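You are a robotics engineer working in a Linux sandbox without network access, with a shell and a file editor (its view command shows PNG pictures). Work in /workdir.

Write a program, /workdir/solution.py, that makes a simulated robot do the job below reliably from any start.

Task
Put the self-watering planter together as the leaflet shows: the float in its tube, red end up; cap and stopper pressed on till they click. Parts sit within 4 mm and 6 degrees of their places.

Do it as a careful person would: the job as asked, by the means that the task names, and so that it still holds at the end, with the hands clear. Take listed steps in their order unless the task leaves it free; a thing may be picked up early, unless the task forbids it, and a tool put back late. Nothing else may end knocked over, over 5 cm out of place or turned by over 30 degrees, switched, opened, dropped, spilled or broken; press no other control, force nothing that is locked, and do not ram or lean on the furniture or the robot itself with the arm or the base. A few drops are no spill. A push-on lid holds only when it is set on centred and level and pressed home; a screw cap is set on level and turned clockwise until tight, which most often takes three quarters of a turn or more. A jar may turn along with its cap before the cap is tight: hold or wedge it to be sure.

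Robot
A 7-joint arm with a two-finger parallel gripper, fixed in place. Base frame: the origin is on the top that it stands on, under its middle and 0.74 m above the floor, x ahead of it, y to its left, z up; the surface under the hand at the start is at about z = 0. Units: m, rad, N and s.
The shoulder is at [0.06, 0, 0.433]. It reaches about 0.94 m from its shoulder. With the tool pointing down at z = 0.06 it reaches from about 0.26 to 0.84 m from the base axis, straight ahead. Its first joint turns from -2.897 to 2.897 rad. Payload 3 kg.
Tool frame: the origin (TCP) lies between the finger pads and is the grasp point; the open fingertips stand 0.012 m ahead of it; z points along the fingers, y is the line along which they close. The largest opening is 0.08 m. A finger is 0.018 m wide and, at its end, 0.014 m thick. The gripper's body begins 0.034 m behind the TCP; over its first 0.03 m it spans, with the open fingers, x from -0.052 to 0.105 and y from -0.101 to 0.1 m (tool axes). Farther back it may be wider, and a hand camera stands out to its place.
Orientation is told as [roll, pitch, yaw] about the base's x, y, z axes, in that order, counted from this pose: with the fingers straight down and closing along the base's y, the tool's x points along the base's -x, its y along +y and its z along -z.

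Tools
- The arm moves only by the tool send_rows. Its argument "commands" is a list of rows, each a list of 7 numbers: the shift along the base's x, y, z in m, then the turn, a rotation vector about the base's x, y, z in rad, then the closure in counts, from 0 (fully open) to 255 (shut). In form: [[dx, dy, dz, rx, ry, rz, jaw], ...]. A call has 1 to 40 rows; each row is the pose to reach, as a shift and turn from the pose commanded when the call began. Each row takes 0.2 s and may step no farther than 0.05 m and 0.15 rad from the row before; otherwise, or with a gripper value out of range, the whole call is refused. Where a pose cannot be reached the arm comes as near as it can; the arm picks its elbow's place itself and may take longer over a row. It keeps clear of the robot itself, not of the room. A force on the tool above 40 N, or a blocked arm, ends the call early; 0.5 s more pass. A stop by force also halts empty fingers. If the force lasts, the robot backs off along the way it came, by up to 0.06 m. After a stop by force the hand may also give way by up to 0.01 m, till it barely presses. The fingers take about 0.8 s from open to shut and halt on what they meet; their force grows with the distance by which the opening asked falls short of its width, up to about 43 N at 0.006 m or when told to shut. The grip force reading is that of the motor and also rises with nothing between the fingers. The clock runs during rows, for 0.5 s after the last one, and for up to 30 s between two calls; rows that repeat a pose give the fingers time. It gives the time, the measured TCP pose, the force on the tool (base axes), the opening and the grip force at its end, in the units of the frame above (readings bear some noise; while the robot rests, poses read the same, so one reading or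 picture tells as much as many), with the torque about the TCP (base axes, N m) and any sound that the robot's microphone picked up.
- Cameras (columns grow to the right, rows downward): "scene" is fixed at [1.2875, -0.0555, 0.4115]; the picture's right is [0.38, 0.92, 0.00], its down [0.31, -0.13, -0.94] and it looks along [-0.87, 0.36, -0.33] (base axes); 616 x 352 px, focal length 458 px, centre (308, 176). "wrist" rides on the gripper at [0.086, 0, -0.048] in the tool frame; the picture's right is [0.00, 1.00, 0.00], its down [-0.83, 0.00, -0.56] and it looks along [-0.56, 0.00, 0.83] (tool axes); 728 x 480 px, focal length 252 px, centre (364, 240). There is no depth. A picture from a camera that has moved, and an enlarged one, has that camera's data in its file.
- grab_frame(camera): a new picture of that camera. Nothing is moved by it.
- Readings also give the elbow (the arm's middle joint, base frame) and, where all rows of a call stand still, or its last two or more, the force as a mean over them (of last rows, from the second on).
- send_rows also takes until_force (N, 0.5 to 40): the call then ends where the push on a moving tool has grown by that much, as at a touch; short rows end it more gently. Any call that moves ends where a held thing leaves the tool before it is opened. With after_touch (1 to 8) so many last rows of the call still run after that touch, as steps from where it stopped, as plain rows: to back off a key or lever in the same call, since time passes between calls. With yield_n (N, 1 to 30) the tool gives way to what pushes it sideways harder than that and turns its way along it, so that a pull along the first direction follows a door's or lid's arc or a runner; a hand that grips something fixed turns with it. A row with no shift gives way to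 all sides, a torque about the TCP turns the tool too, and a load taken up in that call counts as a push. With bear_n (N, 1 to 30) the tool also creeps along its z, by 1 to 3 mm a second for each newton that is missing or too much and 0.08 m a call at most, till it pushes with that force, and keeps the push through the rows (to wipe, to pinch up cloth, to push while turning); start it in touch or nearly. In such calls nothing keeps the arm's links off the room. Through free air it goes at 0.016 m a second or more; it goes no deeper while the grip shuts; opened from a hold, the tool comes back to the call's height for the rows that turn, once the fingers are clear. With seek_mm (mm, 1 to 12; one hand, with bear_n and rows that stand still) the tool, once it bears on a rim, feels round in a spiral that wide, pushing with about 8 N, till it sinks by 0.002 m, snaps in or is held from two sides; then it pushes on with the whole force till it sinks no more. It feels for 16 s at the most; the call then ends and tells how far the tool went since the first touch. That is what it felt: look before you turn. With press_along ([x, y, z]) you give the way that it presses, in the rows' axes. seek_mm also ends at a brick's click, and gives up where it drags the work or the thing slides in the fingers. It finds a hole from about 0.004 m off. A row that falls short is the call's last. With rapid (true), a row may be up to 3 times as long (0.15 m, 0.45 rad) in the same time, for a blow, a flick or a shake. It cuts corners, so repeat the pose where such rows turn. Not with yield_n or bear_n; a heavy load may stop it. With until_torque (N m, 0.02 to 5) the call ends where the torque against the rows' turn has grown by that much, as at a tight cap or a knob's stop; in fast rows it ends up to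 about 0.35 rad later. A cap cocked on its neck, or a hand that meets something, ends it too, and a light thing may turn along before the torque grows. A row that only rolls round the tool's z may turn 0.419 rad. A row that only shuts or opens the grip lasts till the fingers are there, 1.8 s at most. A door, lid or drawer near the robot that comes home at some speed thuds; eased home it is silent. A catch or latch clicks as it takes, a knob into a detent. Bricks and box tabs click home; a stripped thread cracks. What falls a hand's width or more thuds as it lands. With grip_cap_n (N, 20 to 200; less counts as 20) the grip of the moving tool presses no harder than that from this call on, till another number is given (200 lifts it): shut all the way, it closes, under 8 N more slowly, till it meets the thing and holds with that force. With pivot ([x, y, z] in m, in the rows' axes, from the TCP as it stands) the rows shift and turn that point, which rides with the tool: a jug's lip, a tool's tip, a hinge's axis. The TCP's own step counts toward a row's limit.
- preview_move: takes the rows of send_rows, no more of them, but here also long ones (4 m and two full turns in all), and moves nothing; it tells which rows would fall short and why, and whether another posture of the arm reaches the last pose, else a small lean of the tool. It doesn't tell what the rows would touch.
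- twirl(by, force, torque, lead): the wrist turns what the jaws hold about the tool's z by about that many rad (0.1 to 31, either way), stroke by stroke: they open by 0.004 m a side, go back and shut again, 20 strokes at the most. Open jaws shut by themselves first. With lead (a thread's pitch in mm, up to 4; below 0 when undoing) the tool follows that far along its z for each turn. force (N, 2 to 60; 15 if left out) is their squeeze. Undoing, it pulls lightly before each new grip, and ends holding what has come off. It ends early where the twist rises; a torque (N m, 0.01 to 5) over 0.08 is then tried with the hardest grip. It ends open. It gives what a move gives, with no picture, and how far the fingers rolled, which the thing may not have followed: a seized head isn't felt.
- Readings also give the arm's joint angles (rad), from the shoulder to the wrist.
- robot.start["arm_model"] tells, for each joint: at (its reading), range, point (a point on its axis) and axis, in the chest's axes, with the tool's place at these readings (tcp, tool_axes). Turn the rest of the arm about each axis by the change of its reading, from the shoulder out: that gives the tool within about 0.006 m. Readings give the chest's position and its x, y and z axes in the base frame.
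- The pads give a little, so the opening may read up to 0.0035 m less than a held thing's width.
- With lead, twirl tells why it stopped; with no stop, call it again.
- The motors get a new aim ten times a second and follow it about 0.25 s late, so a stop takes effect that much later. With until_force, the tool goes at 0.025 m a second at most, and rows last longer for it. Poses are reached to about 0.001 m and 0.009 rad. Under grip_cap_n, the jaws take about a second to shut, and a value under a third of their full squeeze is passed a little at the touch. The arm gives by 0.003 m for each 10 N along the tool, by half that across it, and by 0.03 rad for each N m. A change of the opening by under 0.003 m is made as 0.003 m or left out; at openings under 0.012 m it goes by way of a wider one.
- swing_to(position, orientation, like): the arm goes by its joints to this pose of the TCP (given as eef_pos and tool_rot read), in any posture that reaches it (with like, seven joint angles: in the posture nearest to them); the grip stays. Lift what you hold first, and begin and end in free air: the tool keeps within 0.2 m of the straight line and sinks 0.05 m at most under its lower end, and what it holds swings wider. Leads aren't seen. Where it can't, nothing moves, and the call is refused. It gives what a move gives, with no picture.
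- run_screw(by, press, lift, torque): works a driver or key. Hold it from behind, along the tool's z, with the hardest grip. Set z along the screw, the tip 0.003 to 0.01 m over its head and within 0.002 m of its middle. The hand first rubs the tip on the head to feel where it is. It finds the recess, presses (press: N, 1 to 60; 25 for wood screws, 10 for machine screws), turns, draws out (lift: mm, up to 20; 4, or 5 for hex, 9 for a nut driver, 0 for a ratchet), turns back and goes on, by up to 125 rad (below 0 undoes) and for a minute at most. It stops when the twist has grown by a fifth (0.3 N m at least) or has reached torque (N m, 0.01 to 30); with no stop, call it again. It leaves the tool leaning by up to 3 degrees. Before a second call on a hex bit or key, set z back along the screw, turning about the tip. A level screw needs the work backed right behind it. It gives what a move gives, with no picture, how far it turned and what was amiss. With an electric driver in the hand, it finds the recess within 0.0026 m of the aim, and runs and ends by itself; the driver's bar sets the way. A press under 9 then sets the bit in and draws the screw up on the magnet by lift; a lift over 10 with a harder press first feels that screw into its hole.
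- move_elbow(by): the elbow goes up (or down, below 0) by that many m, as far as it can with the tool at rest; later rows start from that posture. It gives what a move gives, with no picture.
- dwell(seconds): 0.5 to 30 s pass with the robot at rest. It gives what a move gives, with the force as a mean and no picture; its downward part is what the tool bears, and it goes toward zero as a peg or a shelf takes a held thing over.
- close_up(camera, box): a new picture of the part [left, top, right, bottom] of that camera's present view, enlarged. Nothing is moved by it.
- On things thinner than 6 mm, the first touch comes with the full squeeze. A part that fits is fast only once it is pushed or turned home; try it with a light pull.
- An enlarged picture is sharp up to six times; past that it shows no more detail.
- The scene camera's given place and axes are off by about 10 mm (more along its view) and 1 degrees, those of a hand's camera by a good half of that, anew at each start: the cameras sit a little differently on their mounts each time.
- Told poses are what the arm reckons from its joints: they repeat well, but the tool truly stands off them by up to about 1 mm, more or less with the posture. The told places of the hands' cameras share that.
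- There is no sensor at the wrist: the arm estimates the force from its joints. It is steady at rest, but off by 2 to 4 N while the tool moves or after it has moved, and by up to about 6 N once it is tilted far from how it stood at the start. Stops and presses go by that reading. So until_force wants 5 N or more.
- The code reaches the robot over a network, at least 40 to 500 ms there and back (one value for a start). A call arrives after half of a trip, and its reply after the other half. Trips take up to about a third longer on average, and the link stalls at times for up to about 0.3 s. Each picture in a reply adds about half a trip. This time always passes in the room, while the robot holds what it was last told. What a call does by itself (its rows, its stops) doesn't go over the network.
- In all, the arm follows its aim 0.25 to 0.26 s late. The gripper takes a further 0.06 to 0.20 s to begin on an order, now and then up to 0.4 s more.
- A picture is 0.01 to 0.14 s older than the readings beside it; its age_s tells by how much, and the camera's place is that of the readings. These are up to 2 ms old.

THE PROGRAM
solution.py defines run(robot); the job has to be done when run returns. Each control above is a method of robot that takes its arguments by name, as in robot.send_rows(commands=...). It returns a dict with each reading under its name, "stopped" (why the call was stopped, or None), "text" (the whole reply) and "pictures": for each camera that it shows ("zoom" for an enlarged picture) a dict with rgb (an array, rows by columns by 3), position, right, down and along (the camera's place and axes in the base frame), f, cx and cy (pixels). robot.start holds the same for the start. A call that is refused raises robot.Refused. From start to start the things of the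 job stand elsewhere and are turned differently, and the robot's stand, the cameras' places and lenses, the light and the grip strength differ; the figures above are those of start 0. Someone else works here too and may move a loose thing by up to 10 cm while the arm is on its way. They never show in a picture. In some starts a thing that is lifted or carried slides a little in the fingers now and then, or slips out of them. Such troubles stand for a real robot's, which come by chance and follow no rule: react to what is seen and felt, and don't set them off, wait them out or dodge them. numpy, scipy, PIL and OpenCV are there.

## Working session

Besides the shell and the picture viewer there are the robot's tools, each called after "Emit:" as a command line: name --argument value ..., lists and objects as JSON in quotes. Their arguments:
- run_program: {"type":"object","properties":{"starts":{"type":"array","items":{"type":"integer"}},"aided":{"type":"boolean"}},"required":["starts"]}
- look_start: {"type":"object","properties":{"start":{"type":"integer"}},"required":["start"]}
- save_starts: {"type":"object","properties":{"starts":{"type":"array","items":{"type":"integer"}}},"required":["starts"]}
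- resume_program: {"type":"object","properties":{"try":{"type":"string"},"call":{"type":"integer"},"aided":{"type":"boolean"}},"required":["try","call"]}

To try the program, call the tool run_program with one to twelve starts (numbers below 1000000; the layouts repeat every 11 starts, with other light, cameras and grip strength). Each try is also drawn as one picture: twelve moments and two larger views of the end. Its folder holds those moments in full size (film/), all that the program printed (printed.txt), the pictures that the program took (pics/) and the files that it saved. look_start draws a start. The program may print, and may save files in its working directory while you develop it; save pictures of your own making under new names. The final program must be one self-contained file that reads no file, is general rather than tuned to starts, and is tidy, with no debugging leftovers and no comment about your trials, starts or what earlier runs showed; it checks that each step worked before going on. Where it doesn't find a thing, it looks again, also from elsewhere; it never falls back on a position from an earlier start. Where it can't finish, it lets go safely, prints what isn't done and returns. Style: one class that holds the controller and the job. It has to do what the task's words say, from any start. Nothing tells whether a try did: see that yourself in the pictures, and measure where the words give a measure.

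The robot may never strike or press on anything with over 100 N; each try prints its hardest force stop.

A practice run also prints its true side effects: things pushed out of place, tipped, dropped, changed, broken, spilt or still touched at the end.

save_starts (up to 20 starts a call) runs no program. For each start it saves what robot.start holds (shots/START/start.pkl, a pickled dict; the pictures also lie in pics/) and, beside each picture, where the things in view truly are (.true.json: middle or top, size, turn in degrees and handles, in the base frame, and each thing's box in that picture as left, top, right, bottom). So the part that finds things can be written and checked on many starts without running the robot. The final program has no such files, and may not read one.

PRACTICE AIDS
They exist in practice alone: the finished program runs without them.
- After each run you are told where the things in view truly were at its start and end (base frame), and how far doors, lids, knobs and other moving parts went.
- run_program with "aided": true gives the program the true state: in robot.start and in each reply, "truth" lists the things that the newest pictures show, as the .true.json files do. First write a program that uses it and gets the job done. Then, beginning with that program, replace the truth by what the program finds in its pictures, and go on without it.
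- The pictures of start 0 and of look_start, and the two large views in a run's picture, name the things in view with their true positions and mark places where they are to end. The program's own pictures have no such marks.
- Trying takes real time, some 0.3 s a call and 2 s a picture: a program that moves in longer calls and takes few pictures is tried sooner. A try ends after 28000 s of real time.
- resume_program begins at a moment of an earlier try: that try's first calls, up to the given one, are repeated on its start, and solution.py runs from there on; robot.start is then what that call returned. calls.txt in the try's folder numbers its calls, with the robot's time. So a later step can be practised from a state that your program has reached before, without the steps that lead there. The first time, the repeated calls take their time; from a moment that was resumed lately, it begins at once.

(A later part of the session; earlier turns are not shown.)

```bash
cd /workdir; sed -n 836,1210p src/d_job.py
```

```text
    # ------------------------------------------------------------ handling

    def pick(self, item, plans):
        """Takes a thing, or drags it, by the first hold that plans gives for it; returns that hold, or None."""
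        doubted = None
        for _ in range(7):
            if item.missing and not self.find(item):
                return None
            self.unwind()
            hold, planned = next(filter(None, plans(item)), None), item.place
            if hold is None:
                if self.unwind(0.4):
                    continue
                return None
            self.grip(hold.opening)
            if not self.follow(hold.route):
                continue
            found_twice = doubted is not None and norm(doubted[:3, 3] - planned[:3, 3]) < 0.005
            if not self.refresh(self.look(), item) and not found_twice:
                item.missing, doubted = True, planned
                continue
            change = motion(item.part, planned, item.place)
            if hold.target is None:
                change = frame(apply(item.place, hold.spot) - apply(planned, hold.spot))
            hover, pose, *lift = (pose_of(change @ tool_frame(step), step[3])
                                  for step in (hold.hover, hold.pose, *hold.lift))
            room = self.approaches(pose, self.bodies(hold.opening), self.obstacles(near=pose))[0]
            if norm((pose - hold.pose) * POSE_SCALE) > 0.012 or room < 0.0005 or not self.follow([hover]):
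                continue
            if self.descend(pose):
                if hold.target is None:
                    self.drag(item, lift, hold)
                    return hold
                if (found_twice or self.between_fingers(item)) and self.close_on(item, hold, pose):
                    self.move(lift, 0.012)
                    return hold
            item.missing, doubted = True, planned
            self.fumbles.append(pose)
            self.let_go(hold.opening, hold.way)
        return None

    def drag(self, item, path, hold):
        """Takes a lying thing along with the fingertips, which are in or behind it, for as long as it gives way."""
        poses, index = np.array([self.pose, *path]), 0
        while index < len(path):
            self.move(path[index:], 0.005, until_force=10)
            before, index = index, np.argmin(norm((poses - self.pose) * POSE_SCALE))
            if index < before + 2:
                break
        shift = (self.pose - [hold.pose, *hold.lift][index])[:3] * [1, 1, 0]
        item.place, item.missing = frame(shift) @ hold.trail[index], True
        self.fumbles.append(hold.pose)
        self.let_go(hold.opening, hold.way)

    def descend(self, pose):
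        self.creep(pose, 0.004, 7)
        return norm((self.pose - pose) * POSE_SCALE) < 0.004

    def between_fingers(self, item):
        """False where the camera, if anything of the place is in its sight, doesn't show a thing there."""
        view = self.look()
        place = align([view], item.part, item.place, (0.002, 0.002, 0, 0, 0, 0.02 * bool(item.part.symmetry)), 0.003)
        return outline(view, item.part, item.place).share < 0.1 or norm(place[:3, 3] - item.place[:3, 3]) < 0.004 and (
            contrast(view, item.part, place)[0] > 0.08 or support(view, item.part, place) > 0.3)

    def close_on(self, item, hold, pose):
        """Shuts the fingers on a thing, near the pose of a hold; False where they didn't get it.

        They are not told to shut all the way on a seedling: should its plug slip, they would jam under the leaves.
        """
        self.grip(hold.width - 0.014 if item.part is SEEDLING else 0)
        if abs(self.reading['finger_gap'] + 0.0015 - hold.width) > 0.005:
            return False
        self.held, self.width, item.takes = item, hold.width, item.takes + 1
        self.grasp = frame(local(tool_frame(self.pose), pose[:3]) * [1, 0, 1]) @ hold.grasp
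        item.place = item.origin = tool_frame(pose) @ hold.grasp
        return True

    def nudge(self, handle, change, moved):
        """Grips a seated thing from above and changes the hand's pose a little; False where there is no room for it.

        moved are the things that go along, first the one that carries the others.
        """
        obstacles, options = self.obstacles(moved, handle.place[:3, 3]), []
        for hold in self.holds(handle):
            poses = spread([hold.pose, hold.pose + change], 0.02, 0.1)
            room = min(clearance(pose, self.bodies(hold.opening if pose is poses[-1] else hold.width), obstacles, 0.012)
                       for pose in poses)
            if abs(hold.pose[4:]).max() < 0.3 and room > 0.001 and self.strain(poses[-1]) < 1:
                options.append((hold.cost + 0.012 / room, hold, poses[-1]))
        for _, hold, end in sorted(options, key=lambda option: option[0])[:8]:
            route = self.route_to(hold.hover, [hold.pose, end])
            if route:
                self.grip(hold.opening)
                if self.follow(route) and self.descend(hold.pose) and self.close_on(handle, hold, hold.pose):
                    self.creep(end, 0.005, 15)
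                    *shift, _, angle = (self.pose - hold.pose)[:4]
                    self.shift_assembly(moved[0], frame((*shift, 0)) @ moved[0].place @ upright(0, 0, 0, angle))
                self.let_go(hold.opening, hold.way)
                return True
        return False

    def draw_planter_from(self, item):
        """Draws the planter by its neck a little way from a thing that lies close by; False where that is no help."""
        planter = [self.trough] + [other for other in self.things if other.carrier]
        skin, others = balls(apply(item.place, item.part.skin), 0.0), self.obstacles(planter)

        def gap(shift, obstacles=skin):
            return distance(frame(shift) @ self.trough.place, TROUGH.bounds, obstacles, 0.1)

        if self.trough.origin is None:
            self.trough.origin = self.trough.place
        shifts = [shift for shift in ring(0.044, 0, count=12) + (self.trough.origin - self.trough.place)[:3, 3]
                  if gap(shift, others) > min(gap(0 * UP, others), 0.01) and gap(shift) > gap(0 * UP) + 0.02]
        if not self.deck.carrier or gap(0 * UP) > 0.03 or not shifts:
            return False
        handle = self.stopper if self.stopper.carrier else self.deck
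        return self.nudge(handle, np.r_[max(shifts, key=gap), 0, 0, 0], planter) and self.find_planter()

    def insert(self, target):
        """Lowers the held thing into its seat and lets go of it there; False where it is still in the hand or lost."""
        item, carrier, sought, rounds = self.held, target.carrier, False, [7, len(FEELING_SPOTS)]
        for _ in range(6):
            release = self.bring_over(target)
            if not self.held or not rounds:
                return False
            if release is None:
                continue
            around = [apply(self.load_place(), corners(item.part.bounds))]
            around += [apply(self.trough.place, corners(TROUGH.bounds))] if carrier else []
            view = self.look(np.vstack(around))
            self.sight_load(view)
            if carrier and not self.sight_planter(view) and not sought:
                sought = True
                self.find_planter()
                continue
            places = [seat_place(target, release.spin + flip) for flip in (0, item.part.symmetry)]
            place = max(places, key=lambda option: np.trace(option @ np.linalg.inv(self.load_place())))
            home = pose_of(place @ np.linalg.inv(self.grasp), self.pose[3])
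            if norm((home - release.pose)[3:]) > 0.15:
                continue
            if self.lower(target, home, release.drop, FEELING_SPOTS[:rounds.pop(0) if carrier else 1]):
                item.place = frame((self.pose - home)[:3] * [1, 1, 0]) @ place
                self.let_go(release.opening, release.way)
                return True
            if self.held:
                self.move([np.r_[self.pose[:2], max(self.pose[2], release.hover[2]), self.pose[3:]]], 0.01)
        return False

    def bring_over(self, target):
        """Carries the held thing to just over its seat; returns the release that it is ready for."""
        releases = self.releases(self.held, self.grasp, self.width, target, self.pose[3])[:8] if self.held else []
        for release in releases:
            route = (self.route_to(release.hover, [release.pose], self.low_way(release.hover))
                     or self.route_to(release.hover, [release.pose]))
            if route:
                return release if self.follow(route) else None
        return None

    def lower(self, target, home, drop, spots):
        """Feels for the seat at spots round the aim; True once the load is home, or as near as it is to be let go."""
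        self.clicked = False
        for spot in spots:
            aim = shifted(home, spot)
            above = shifted(aim, (target.depth + 0.004) * UP)
            level = max(self.pose[2], above[2])
            way = [np.r_[self.pose[:2], level, self.pose[3:]], np.r_[above[:2], level, above[3:]], above]
            if not self.move(way, 0.01, until_force=15):
                return False
            self.creep(shifted(aim, (drop or -0.003) * UP), 0.0025, 6)
            short = self.pose[2] - home[2] - drop
            if not self.held or short < (0.003 if target.carrier and not target.clicks else 0.005):
                if self.held and target.clicks:
                    self.press(home[2])
                return bool(self.held)
        return False

    def press(self, level):
        """Pushes down ever harder, from about that level, till something clicks; then takes the force off."""
        load = self.held
        for force in (12, 20, 30):
            if self.held is load and not self.clicked:
                aim = np.r_[self.pose[:2], level - 0.002 - 0.0004 * force, self.pose[3:]]
                self.move([aim], 0.001, until_force=force)
                if self.reading['wrist_force'][2] > 5:
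                    self.send([shifted(self.pose, 0.0003 * self.reading['wrist_force'][2] * UP)])

    def press_home(self, item):
        """Presses on a part that hasn't clicked in the grip with the shut fingertips; False where it stays too high."""
        top = apply(item.place, item.part.bounds[0].sum(0) * UP) + finger_boxes(0)[0, :, 2].sum() * UP
        for spin in np.arange(8) * np.pi / 4:
            pose = pose_of(tool_frame(np.r_[top, self.pose[3] + spin, 0, 0]))
            route = not self.clicked and self.route_to(shifted(pose, 0.03 * UP), [pose])
            if route and self.follow(route):
                self.grip(0)
                self.creep(shifted(pose, -0.003 * UP), 0.0025, 6)
                self.press(self.pose[2])
                proud = self.pose[2] - pose[2]
                self.move([route[-1]], 0.012)
                if proud > 0.005 and not self.clicked:
                    item.place = frame(proud * UP) @ item.place
                    return False
                break
        if not self.clicked:
            print(f'Not sure: the {item.part.name} sits in its place, but was not heard to click.')
        return True

    def let_go(self, opening, way):
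        self.held = None
        self.grip(opening)
        self.move([shifted(self.pose, way * back) for back in (0.02, 0.065)], 0.012)

    def put_aside(self):
        """Frees the hand: on the bare table if it can, else by lowering its load till it touches."""
        item = self.held
        for target in self.free_seats(item) if item else ():
            if self.held and self.insert(target):
                item.missing = True
        if self.held:
            self.creep(np.r_[self.pose[:2], 0.02, self.pose[3:]], 0.005, 6)
        if self.held:
            item.place, item.missing = self.load_place(), True
            self.let_go(self.width + 0.018, UP)

    def inspect(self, item, target):
        """Whether a thing is in its seat, as seen from where the hand is, or else from above.

        A view from the side doesn't tell how a seedling is turned.
        """
        looks, place = item.part.seated, seat_place(target)
        for attempt in range(int(item.part is SEEDLING and self.pose[4] < -0.3), 3):
            if attempt and not self.hover_over(apply(place, item.part.bounds[0].sum(0) * UP), 0.17,
                                               self.pose[3] + np.pi / 2 * (attempt - 1), 0.4 / attempt):
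                continue
            view = self.look()
            spins = np.arange(12) * np.pi / 12 if item.part is SEEDLING else [0]
            start = max((item.place @ upright(0, 0, 0, spin) for spin in spins),
                        key=lambda spun: contrast(view, looks, spun)[0])
            fit = align([view], looks, start, (0.002, 0.002, 0.0005, 0, 0, 0.1 * bool(looks.symmetry)), 0.003)
            if support(view, looks, fit) > 0.35 and norm(fit[:3, 3] - place[:3, 3]) < 0.005:
                item.place = right_way([view], looks, fit) if looks.symmetry else item.place
                return item is not self.deck or abs(askew(item.place, target)) < 1
        if self.find(item) and norm(item.place[:3, 3] - place[:3, 3]) > 0.005:
            return False
        if item.missing:
            print(f'Not sure: the {item.part.name} was felt to go into its place, but could not be seen there.')
        item.place, item.missing = place, False
        return True

    def make_room(self, item):
        """Moves what keeps the hand from a thing, or else pushes the thing into the open; False if it can't."""
        if item.missing:
            return False
        if self.draw_planter_from(item):
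            return True
        for other in self.hindrances(item):
            if self.pick(other, lambda it: self.plans(it, None)):
                self.put_aside()
                self.find(other)
                return True
        stuck = item.place[:3, 3]
        return bool(self.pick(item, lambda it: [self.plan_shove(it)] if norm(it.place[:3, 3] - stuck) < 0.02 else []))

    def build_in(self, target):
        """One step of the leaflet: returns the thing that sits in the seat after it, or None."""
        loose = [other for other in self.things if other.part is target.part and not other.carrier]
        item, failed, misses, self.berth = None, [], 0, WIDE_BERTH
        for _ in range(24):
            item = item or min(loose, key=lambda it: (failed.count(it), it.missing or norm(it.place[:2, 3])))
            hold = self.pick(item, lambda it: self.plans(it, target))
            if hold is None:
                failed.append(item)
                if failed.count(item) == 1:
                    if not item.missing and self.hover_over(item.place[:3, 3], 0.3):
                        item.missing = not self.refresh(self.look(), item)
                elif not self.make_room(item) and all(failed.count(other) > 1 for other in loose):
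                    if self.berth == NARROW_BERTH or item.missing:
                        break
                    self.berth = NARROW_BERTH
                item = None
                continue
            if self.held and self.insert(hold.target):
                item.missing = hold.target is not target
                if not item.missing and self.inspect(item, target) and self.finish(item, target):
                    item.carrier = target.carrier
                    return item
            misses += bool(self.held)
            self.put_aside()
            if misses == 4:
                break
            if hold.target is target:
                self.find_planter()
        return None

    def finish(self, item, target):
        """Gives a seated part its click, or a seedling its exact place and turn; False where it isn't seated.

        The play of deck, basket and plug adds up, so a seedling is centred by the trough.
        """
        for _ in range(3 * (item.part is SEEDLING)):
            change = np.r_[(self.trough.place @ target.offset - item.place)[:2, 3], 0, -askew(item.place, target), 0, 0]
            if abs(change[3]) < 0.07 and norm(change[:2]) < 0.0026 or not self.nudge(item, change, [item]):
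                break
            if not self.inspect(item, target):
                return False
        return not target.clicks or self.press_home(item)

    def assemble(self):
        """Takes the steps of the leaflet in their order, as far as they work; returns those done and those left."""
        steps = [seat(DECK, self.trough, (0, 0, 0.058), 0.012),
                 seat(STOPPER, self.deck, (0, 0, 0.015), 0.009, clicks=True),
                 seat(TUBE, self.deck, (GAUGE_HOLE, 0, -0.0485), 0.0535),
                 seat(FLOAT, self.tube, (0, 0, 0.004), 0.1, (0.027, 0.045)),
                 seat(CAP, self.tube, (0, 0, 0.094), 0.01, clicks=True),
                 *(seat(BASKET, self.deck, (x, 0, -0.03), 0.035, (0, 0.003)) for x in BASKET_HOLES),
                 *(seat(SEEDLING, self.deck, (x, 0, -0.026), 0.042, (0, 0.0045)) for x in BASKET_HOLES)]
        done = []
        while steps:
            item = self.build_in(steps[0])
            if item is None:
                break
            done.append((item, steps.pop(0)))
        return done, steps

    def look_down_on(self, item):
        """A picture from straight over a seated thing, in which the trough is measured anew; None if there is none."""
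        if not self.hover_over(item.place[:3, 3] + item.part.bounds[0].sum(0) * 0.75 * UP, 0.22):
            return None
        view = self.look()
        self.trough.place = align([self.uncovered(view)], TROUGH, self.trough.place, (0.003, 0.003, 0, 0, 0, 0.02))
        return view

    def centre_gauge(self):
        """The play of deck, tube and float adds up, so the gauge is taken by its cap and centred by the trough."""
        for _ in range(3):
            view = self.look_down_on(self.cap)
            if view is None:
                return
            place = align([view], CAP, self.cap.place, (0.002, 0.002, 0, 0, 0, 0), 0.003)
            shift = (apply(self.trough.place, [GAUGE_HOLE, 0, 0]) - place[:3, 3])[:2]
            if support(view, CAP, place) < 0.6 or not 0.0015 < norm(shift) < 0.005:
                return
            self.shift_assembly(self.tube, frame(place[:3, 3] - self.cap.place[:3, 3]) @ self.tube.place)
            if not self.nudge(self.cap, np.r_[shift, 0, 0, 0, 0], [self.tube, self.cap, self.float]):
                return

    def check_over(self, done):
        """A last look at gauge and seedlings, which a touch may have shifted; tells what isn't as the leaflet shows."""
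        if self.cap.carrier:
            self.centre_gauge()
        for item, target in done:
            if item.part is SEEDLING:
                self.look_down_on(item)
                if not (self.inspect(item, target) and self.finish(item, target)):
                    print('Not done: a seedling is no longer in its basket.')
                elif abs(askew(item.place, target)) > 0.1:
                    print('Not done: a seedling is in its basket, but is turned askew.')

    def run(self):
        self.survey()
        if self.trough.missing or not self.find_planter():
            print('Not done: the trough was not found, so nothing is assembled.')
            return
        if not self.board.missing and local(self.trough.place, self.board.place[:3, 3])[0] < 0:
            self.trough.place = self.trough.place @ upright(0, 0, 0, np.pi)
        done, left = self.assemble()
        self.check_over(done)
        for step in left[:1]:
            print(f'Not done: the {step.part.name} is not in its place, nor is what follows it in the leaflet.')
        self.hover_over(self.trough.place[:3, 3], 0.36)


def run(robot):
    PlanterAssembler(robot).run()
```

```bash
cd /workdir; cat dev/t62.py; cat dev/off.py; grep -n "under_leaves" -B3 -A25 src/b_parts.py | head -120; grep -n "def strain" -A28 src/a_geometry.py; grep -n "def wrist_balls" -A14 src/a_geometry.py
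```

```text
from off import *
for run in ('080_start319','078_start308','080_start317'):
    n=sorted(int(f.split('_')[-1][:-4]) for f in glob.glob(f'/workdir/runs/{run}/state_*'))[-1]
    A=state(run,n); s=[t for t in A.things if t.part is SEEDLING and not t.carrier][0]
    own=balls(apply(s.place,SEEDLING.skin),0.0); print(run,(A.camera[:3,3]*1e3).round(1))
    for h in grips(SEEDLING,s.place,.009):
        if abs(wrap(h.pose[3]-np.pi))<.05 and h.pose[4]>.3:
            print('  ',h.pose[2:5].round(3),[[round(1e3*clearance(h.pose,[b],own,.012,False),1) for b in A.bodies(h.span+sp)] for sp in (.018,.009)],[round(1e3*A.approaches(h.pose,A.bodies(h.span+sp),own)[0],1) for sp in (.018,.009)])
import sys; sys.path.insert(0,'/workdir/dev')
from lib import *
class Fake:
    class Refused(Exception): pass
    def preview_move(s,**k): return {}
def state(run,n):
    S=pickle.load(open(glob.glob(f'/workdir/runs/{run}*/state_{n}.pkl')[0],'rb'))
    R=Fake(); R.start=dict(S['st']['reading'],pictures=S['pics']); A=PlanterAssembler(R); vars(A).update(S['st'])
    for t,(p,c,m) in zip(A.things,S['things']): t.place,t.carrier,t.missing=p,None if c is None else A.things[c],m
    return A
98-    leaf[:, 2] = np.interp(leaf[:, 1], (0, 0.006, 0.0125, 0.036), (0.077, 0.0855, 0.09, 0.093))
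99-    crown = ((0.0186, 0.042), (0.0182, 0.051), (0.0165, 0.053))
100-    plug = round_skin((0.0144, 0), *crown, (0.002, 0.053), (0.002, 0.078))
101:    under_leaves = ((0, 0.8, 0.041), (0.15, 0.87, 0.041), (0.3, 0.73, 0.041), (1, 0.66, 0.043), (9, 0.0, 0.0485))
102-    seedling = part(shape('seedling', [(lathe((0.0134, 0), (0.0144, 0.001), *crown), 'soil')] + leaves, symmetry=np.pi),
103-                    np.vstack([plug, leaf, leaf * [1, -1, 1]]),
104-                    shape('seedling', [(lathe(*crown), 'soil')] + leaves, symmetry=np.pi),
105:                    sure=0.55, stances=under_leaves, low_level=0.015)
106-    return trough, board, deck, stopper, tube, float_, cap, basket, seedling
107-
108-
109-TROUGH, BOARD, DECK, STOPPER, TUBE, FLOAT, CAP, BASKET, SEEDLING = make_parts()
110-CAP_MOUTH = ring(0.008, 0), ring(0.0132, 0)  # inside it, and on its rim
111-PAD_CORNER = np.array([0.009, 0.049, 0.01])
112-OPEN_PADS = shape('pads', [((PAD_CORNER - [[0, 0, 0], [0, 0.007, 0], [0, 0.007, 0.015], [0, 0, 0.015]]) * [1, side, 1],
113-                            'rubber') for side in (-1, 1)])
114-
115-
116-def turned_like(place, model):
117-    """An oblong part's place, turned end for end if it then lies more like the model."""
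118-    return place @ upright(0, 0, 0, np.pi * (place[:3, 0] @ model[:3, 0] < 0))
119-
120-
121-def motion(kind, before, after):
122-    """The least motion that takes a part from one place to another, as far as its looks tell."""
123-    flips = (0, np.pi) if kind.symmetry == np.pi else (0,)
124-    return max((after @ upright(0, 0, 0, flip) @ np.linalg.inv(before) for flip in flips), key=np.trace)
125-
126-
127-def grounded(kind, axes):
128-    """A part on the ground, turned so, with its middle over the origin."""
129-    return frame(np.r_[-(axes @ kind.skin.mean(0))[:2], -(kind.skin @ axes[2]).min()], axes)
130-
215:def strain(pose, row):
216-    """A rough measure of how awkward a pose is for the arm: 0 at ease, above 1 out of bounds.
217-
218-    row is the frame of the line of work, with y away from the robot: the wall behind it may carry shelves.
219-    """
220-    flange, wrist, elbow = arm_joints(pose)
221-    stretch, wind = norm(wrist - SHOULDER), pose[3] - azimuth(flange)
222-    past_pole = abs(azimuth(wrist) - 0.1 * np.sign(azimuth(wrist)))
223-    links = local(row, np.vstack([flange, np.linspace(wrist, elbow, 5)])) + LINK_RADIUS
224-    shelved = np.maximum(np.minimum(links[:, 1] - SHELF_FRONT, links[:, 2] - SHELF_LEVEL), links[:, 1] - WALL).max()
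225-    return max(0, (stretch - 0.66) / 0.054, (0.27 - stretch) / 0.06, (past_pole - 1.75) / 0.35, 1 + shelved / 0.02,
226-               (WRIST_WIND[0] + 0.5 - wind) / 0.55, (wind - WRIST_WIND[1] + 0.5) / 0.55)
227-
228-
229-def finger_boxes(gap):
230-    """Both fingers, from the tips back, and last the palm."""
231-    half = gap / 2
232-    sections = [(0.009, 0.0, 0.015, -0.0095, 0.012), (0.0105, 0.002, 0.020, -0.021, -0.0095),
233-                (0.0105, 0.005, 0.026, -0.034, -0.021)]
234-    fingers = [box((-x, x), sorted((side * (half + inner), side * (half + outer))), (back, front))
235-               for x, inner, outer, back, front in sections for side in (-1, 1)]
236-    return np.array([*fingers, box((-0.021, 0.021), (-0.102, 0.102), (-0.05, -0.034))])
237-
238-
239-def hand_bodies(gap, camera):
240-    """The hand as (frame, boxes) in the tool's frame."""
241-    housing = [box((-0.026, 0.026), (-0.102, 0.102), (-0.07, -0.05)),
242-               box((-0.032, 0.032), (-0.102, 0.102), (-0.105, -0.07)),
243-               box((-0.053, -0.02), (-0.017, 0.017), (-0.085, -0.043)),
188:def wrist_balls(pose):
189-    """The wrist, and the housing of its joint that stands out to one side."""
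190-    flange, wrist, _ = arm_joints(pose)
191-    side = np.cross(unit(flange - wrist), tool_frame(pose)[:3, 2])
192-    return np.array([[*wrist, WRIST_RADIUS], [*(wrist + 0.085 * side), LINK_RADIUS]])
193-
194-
195-def wrist_bend(pose):
196-    """The sine of the angle by which the hand is bent inward from the forearm; near 0 the wrist rolls over."""
197-    _, wrist, elbow = arm_joints(pose)
198-    side = np.cross(UP, unit((wrist - SHOULDER) * [1, 1, 0]))
199-    return tool_frame(pose)[:3, 2] @ np.cross(side, turn(FOREARM_CRANK * side) @ unit(wrist - elbow))
200-
201-
202-def behind_pole(elbow, hand):
```

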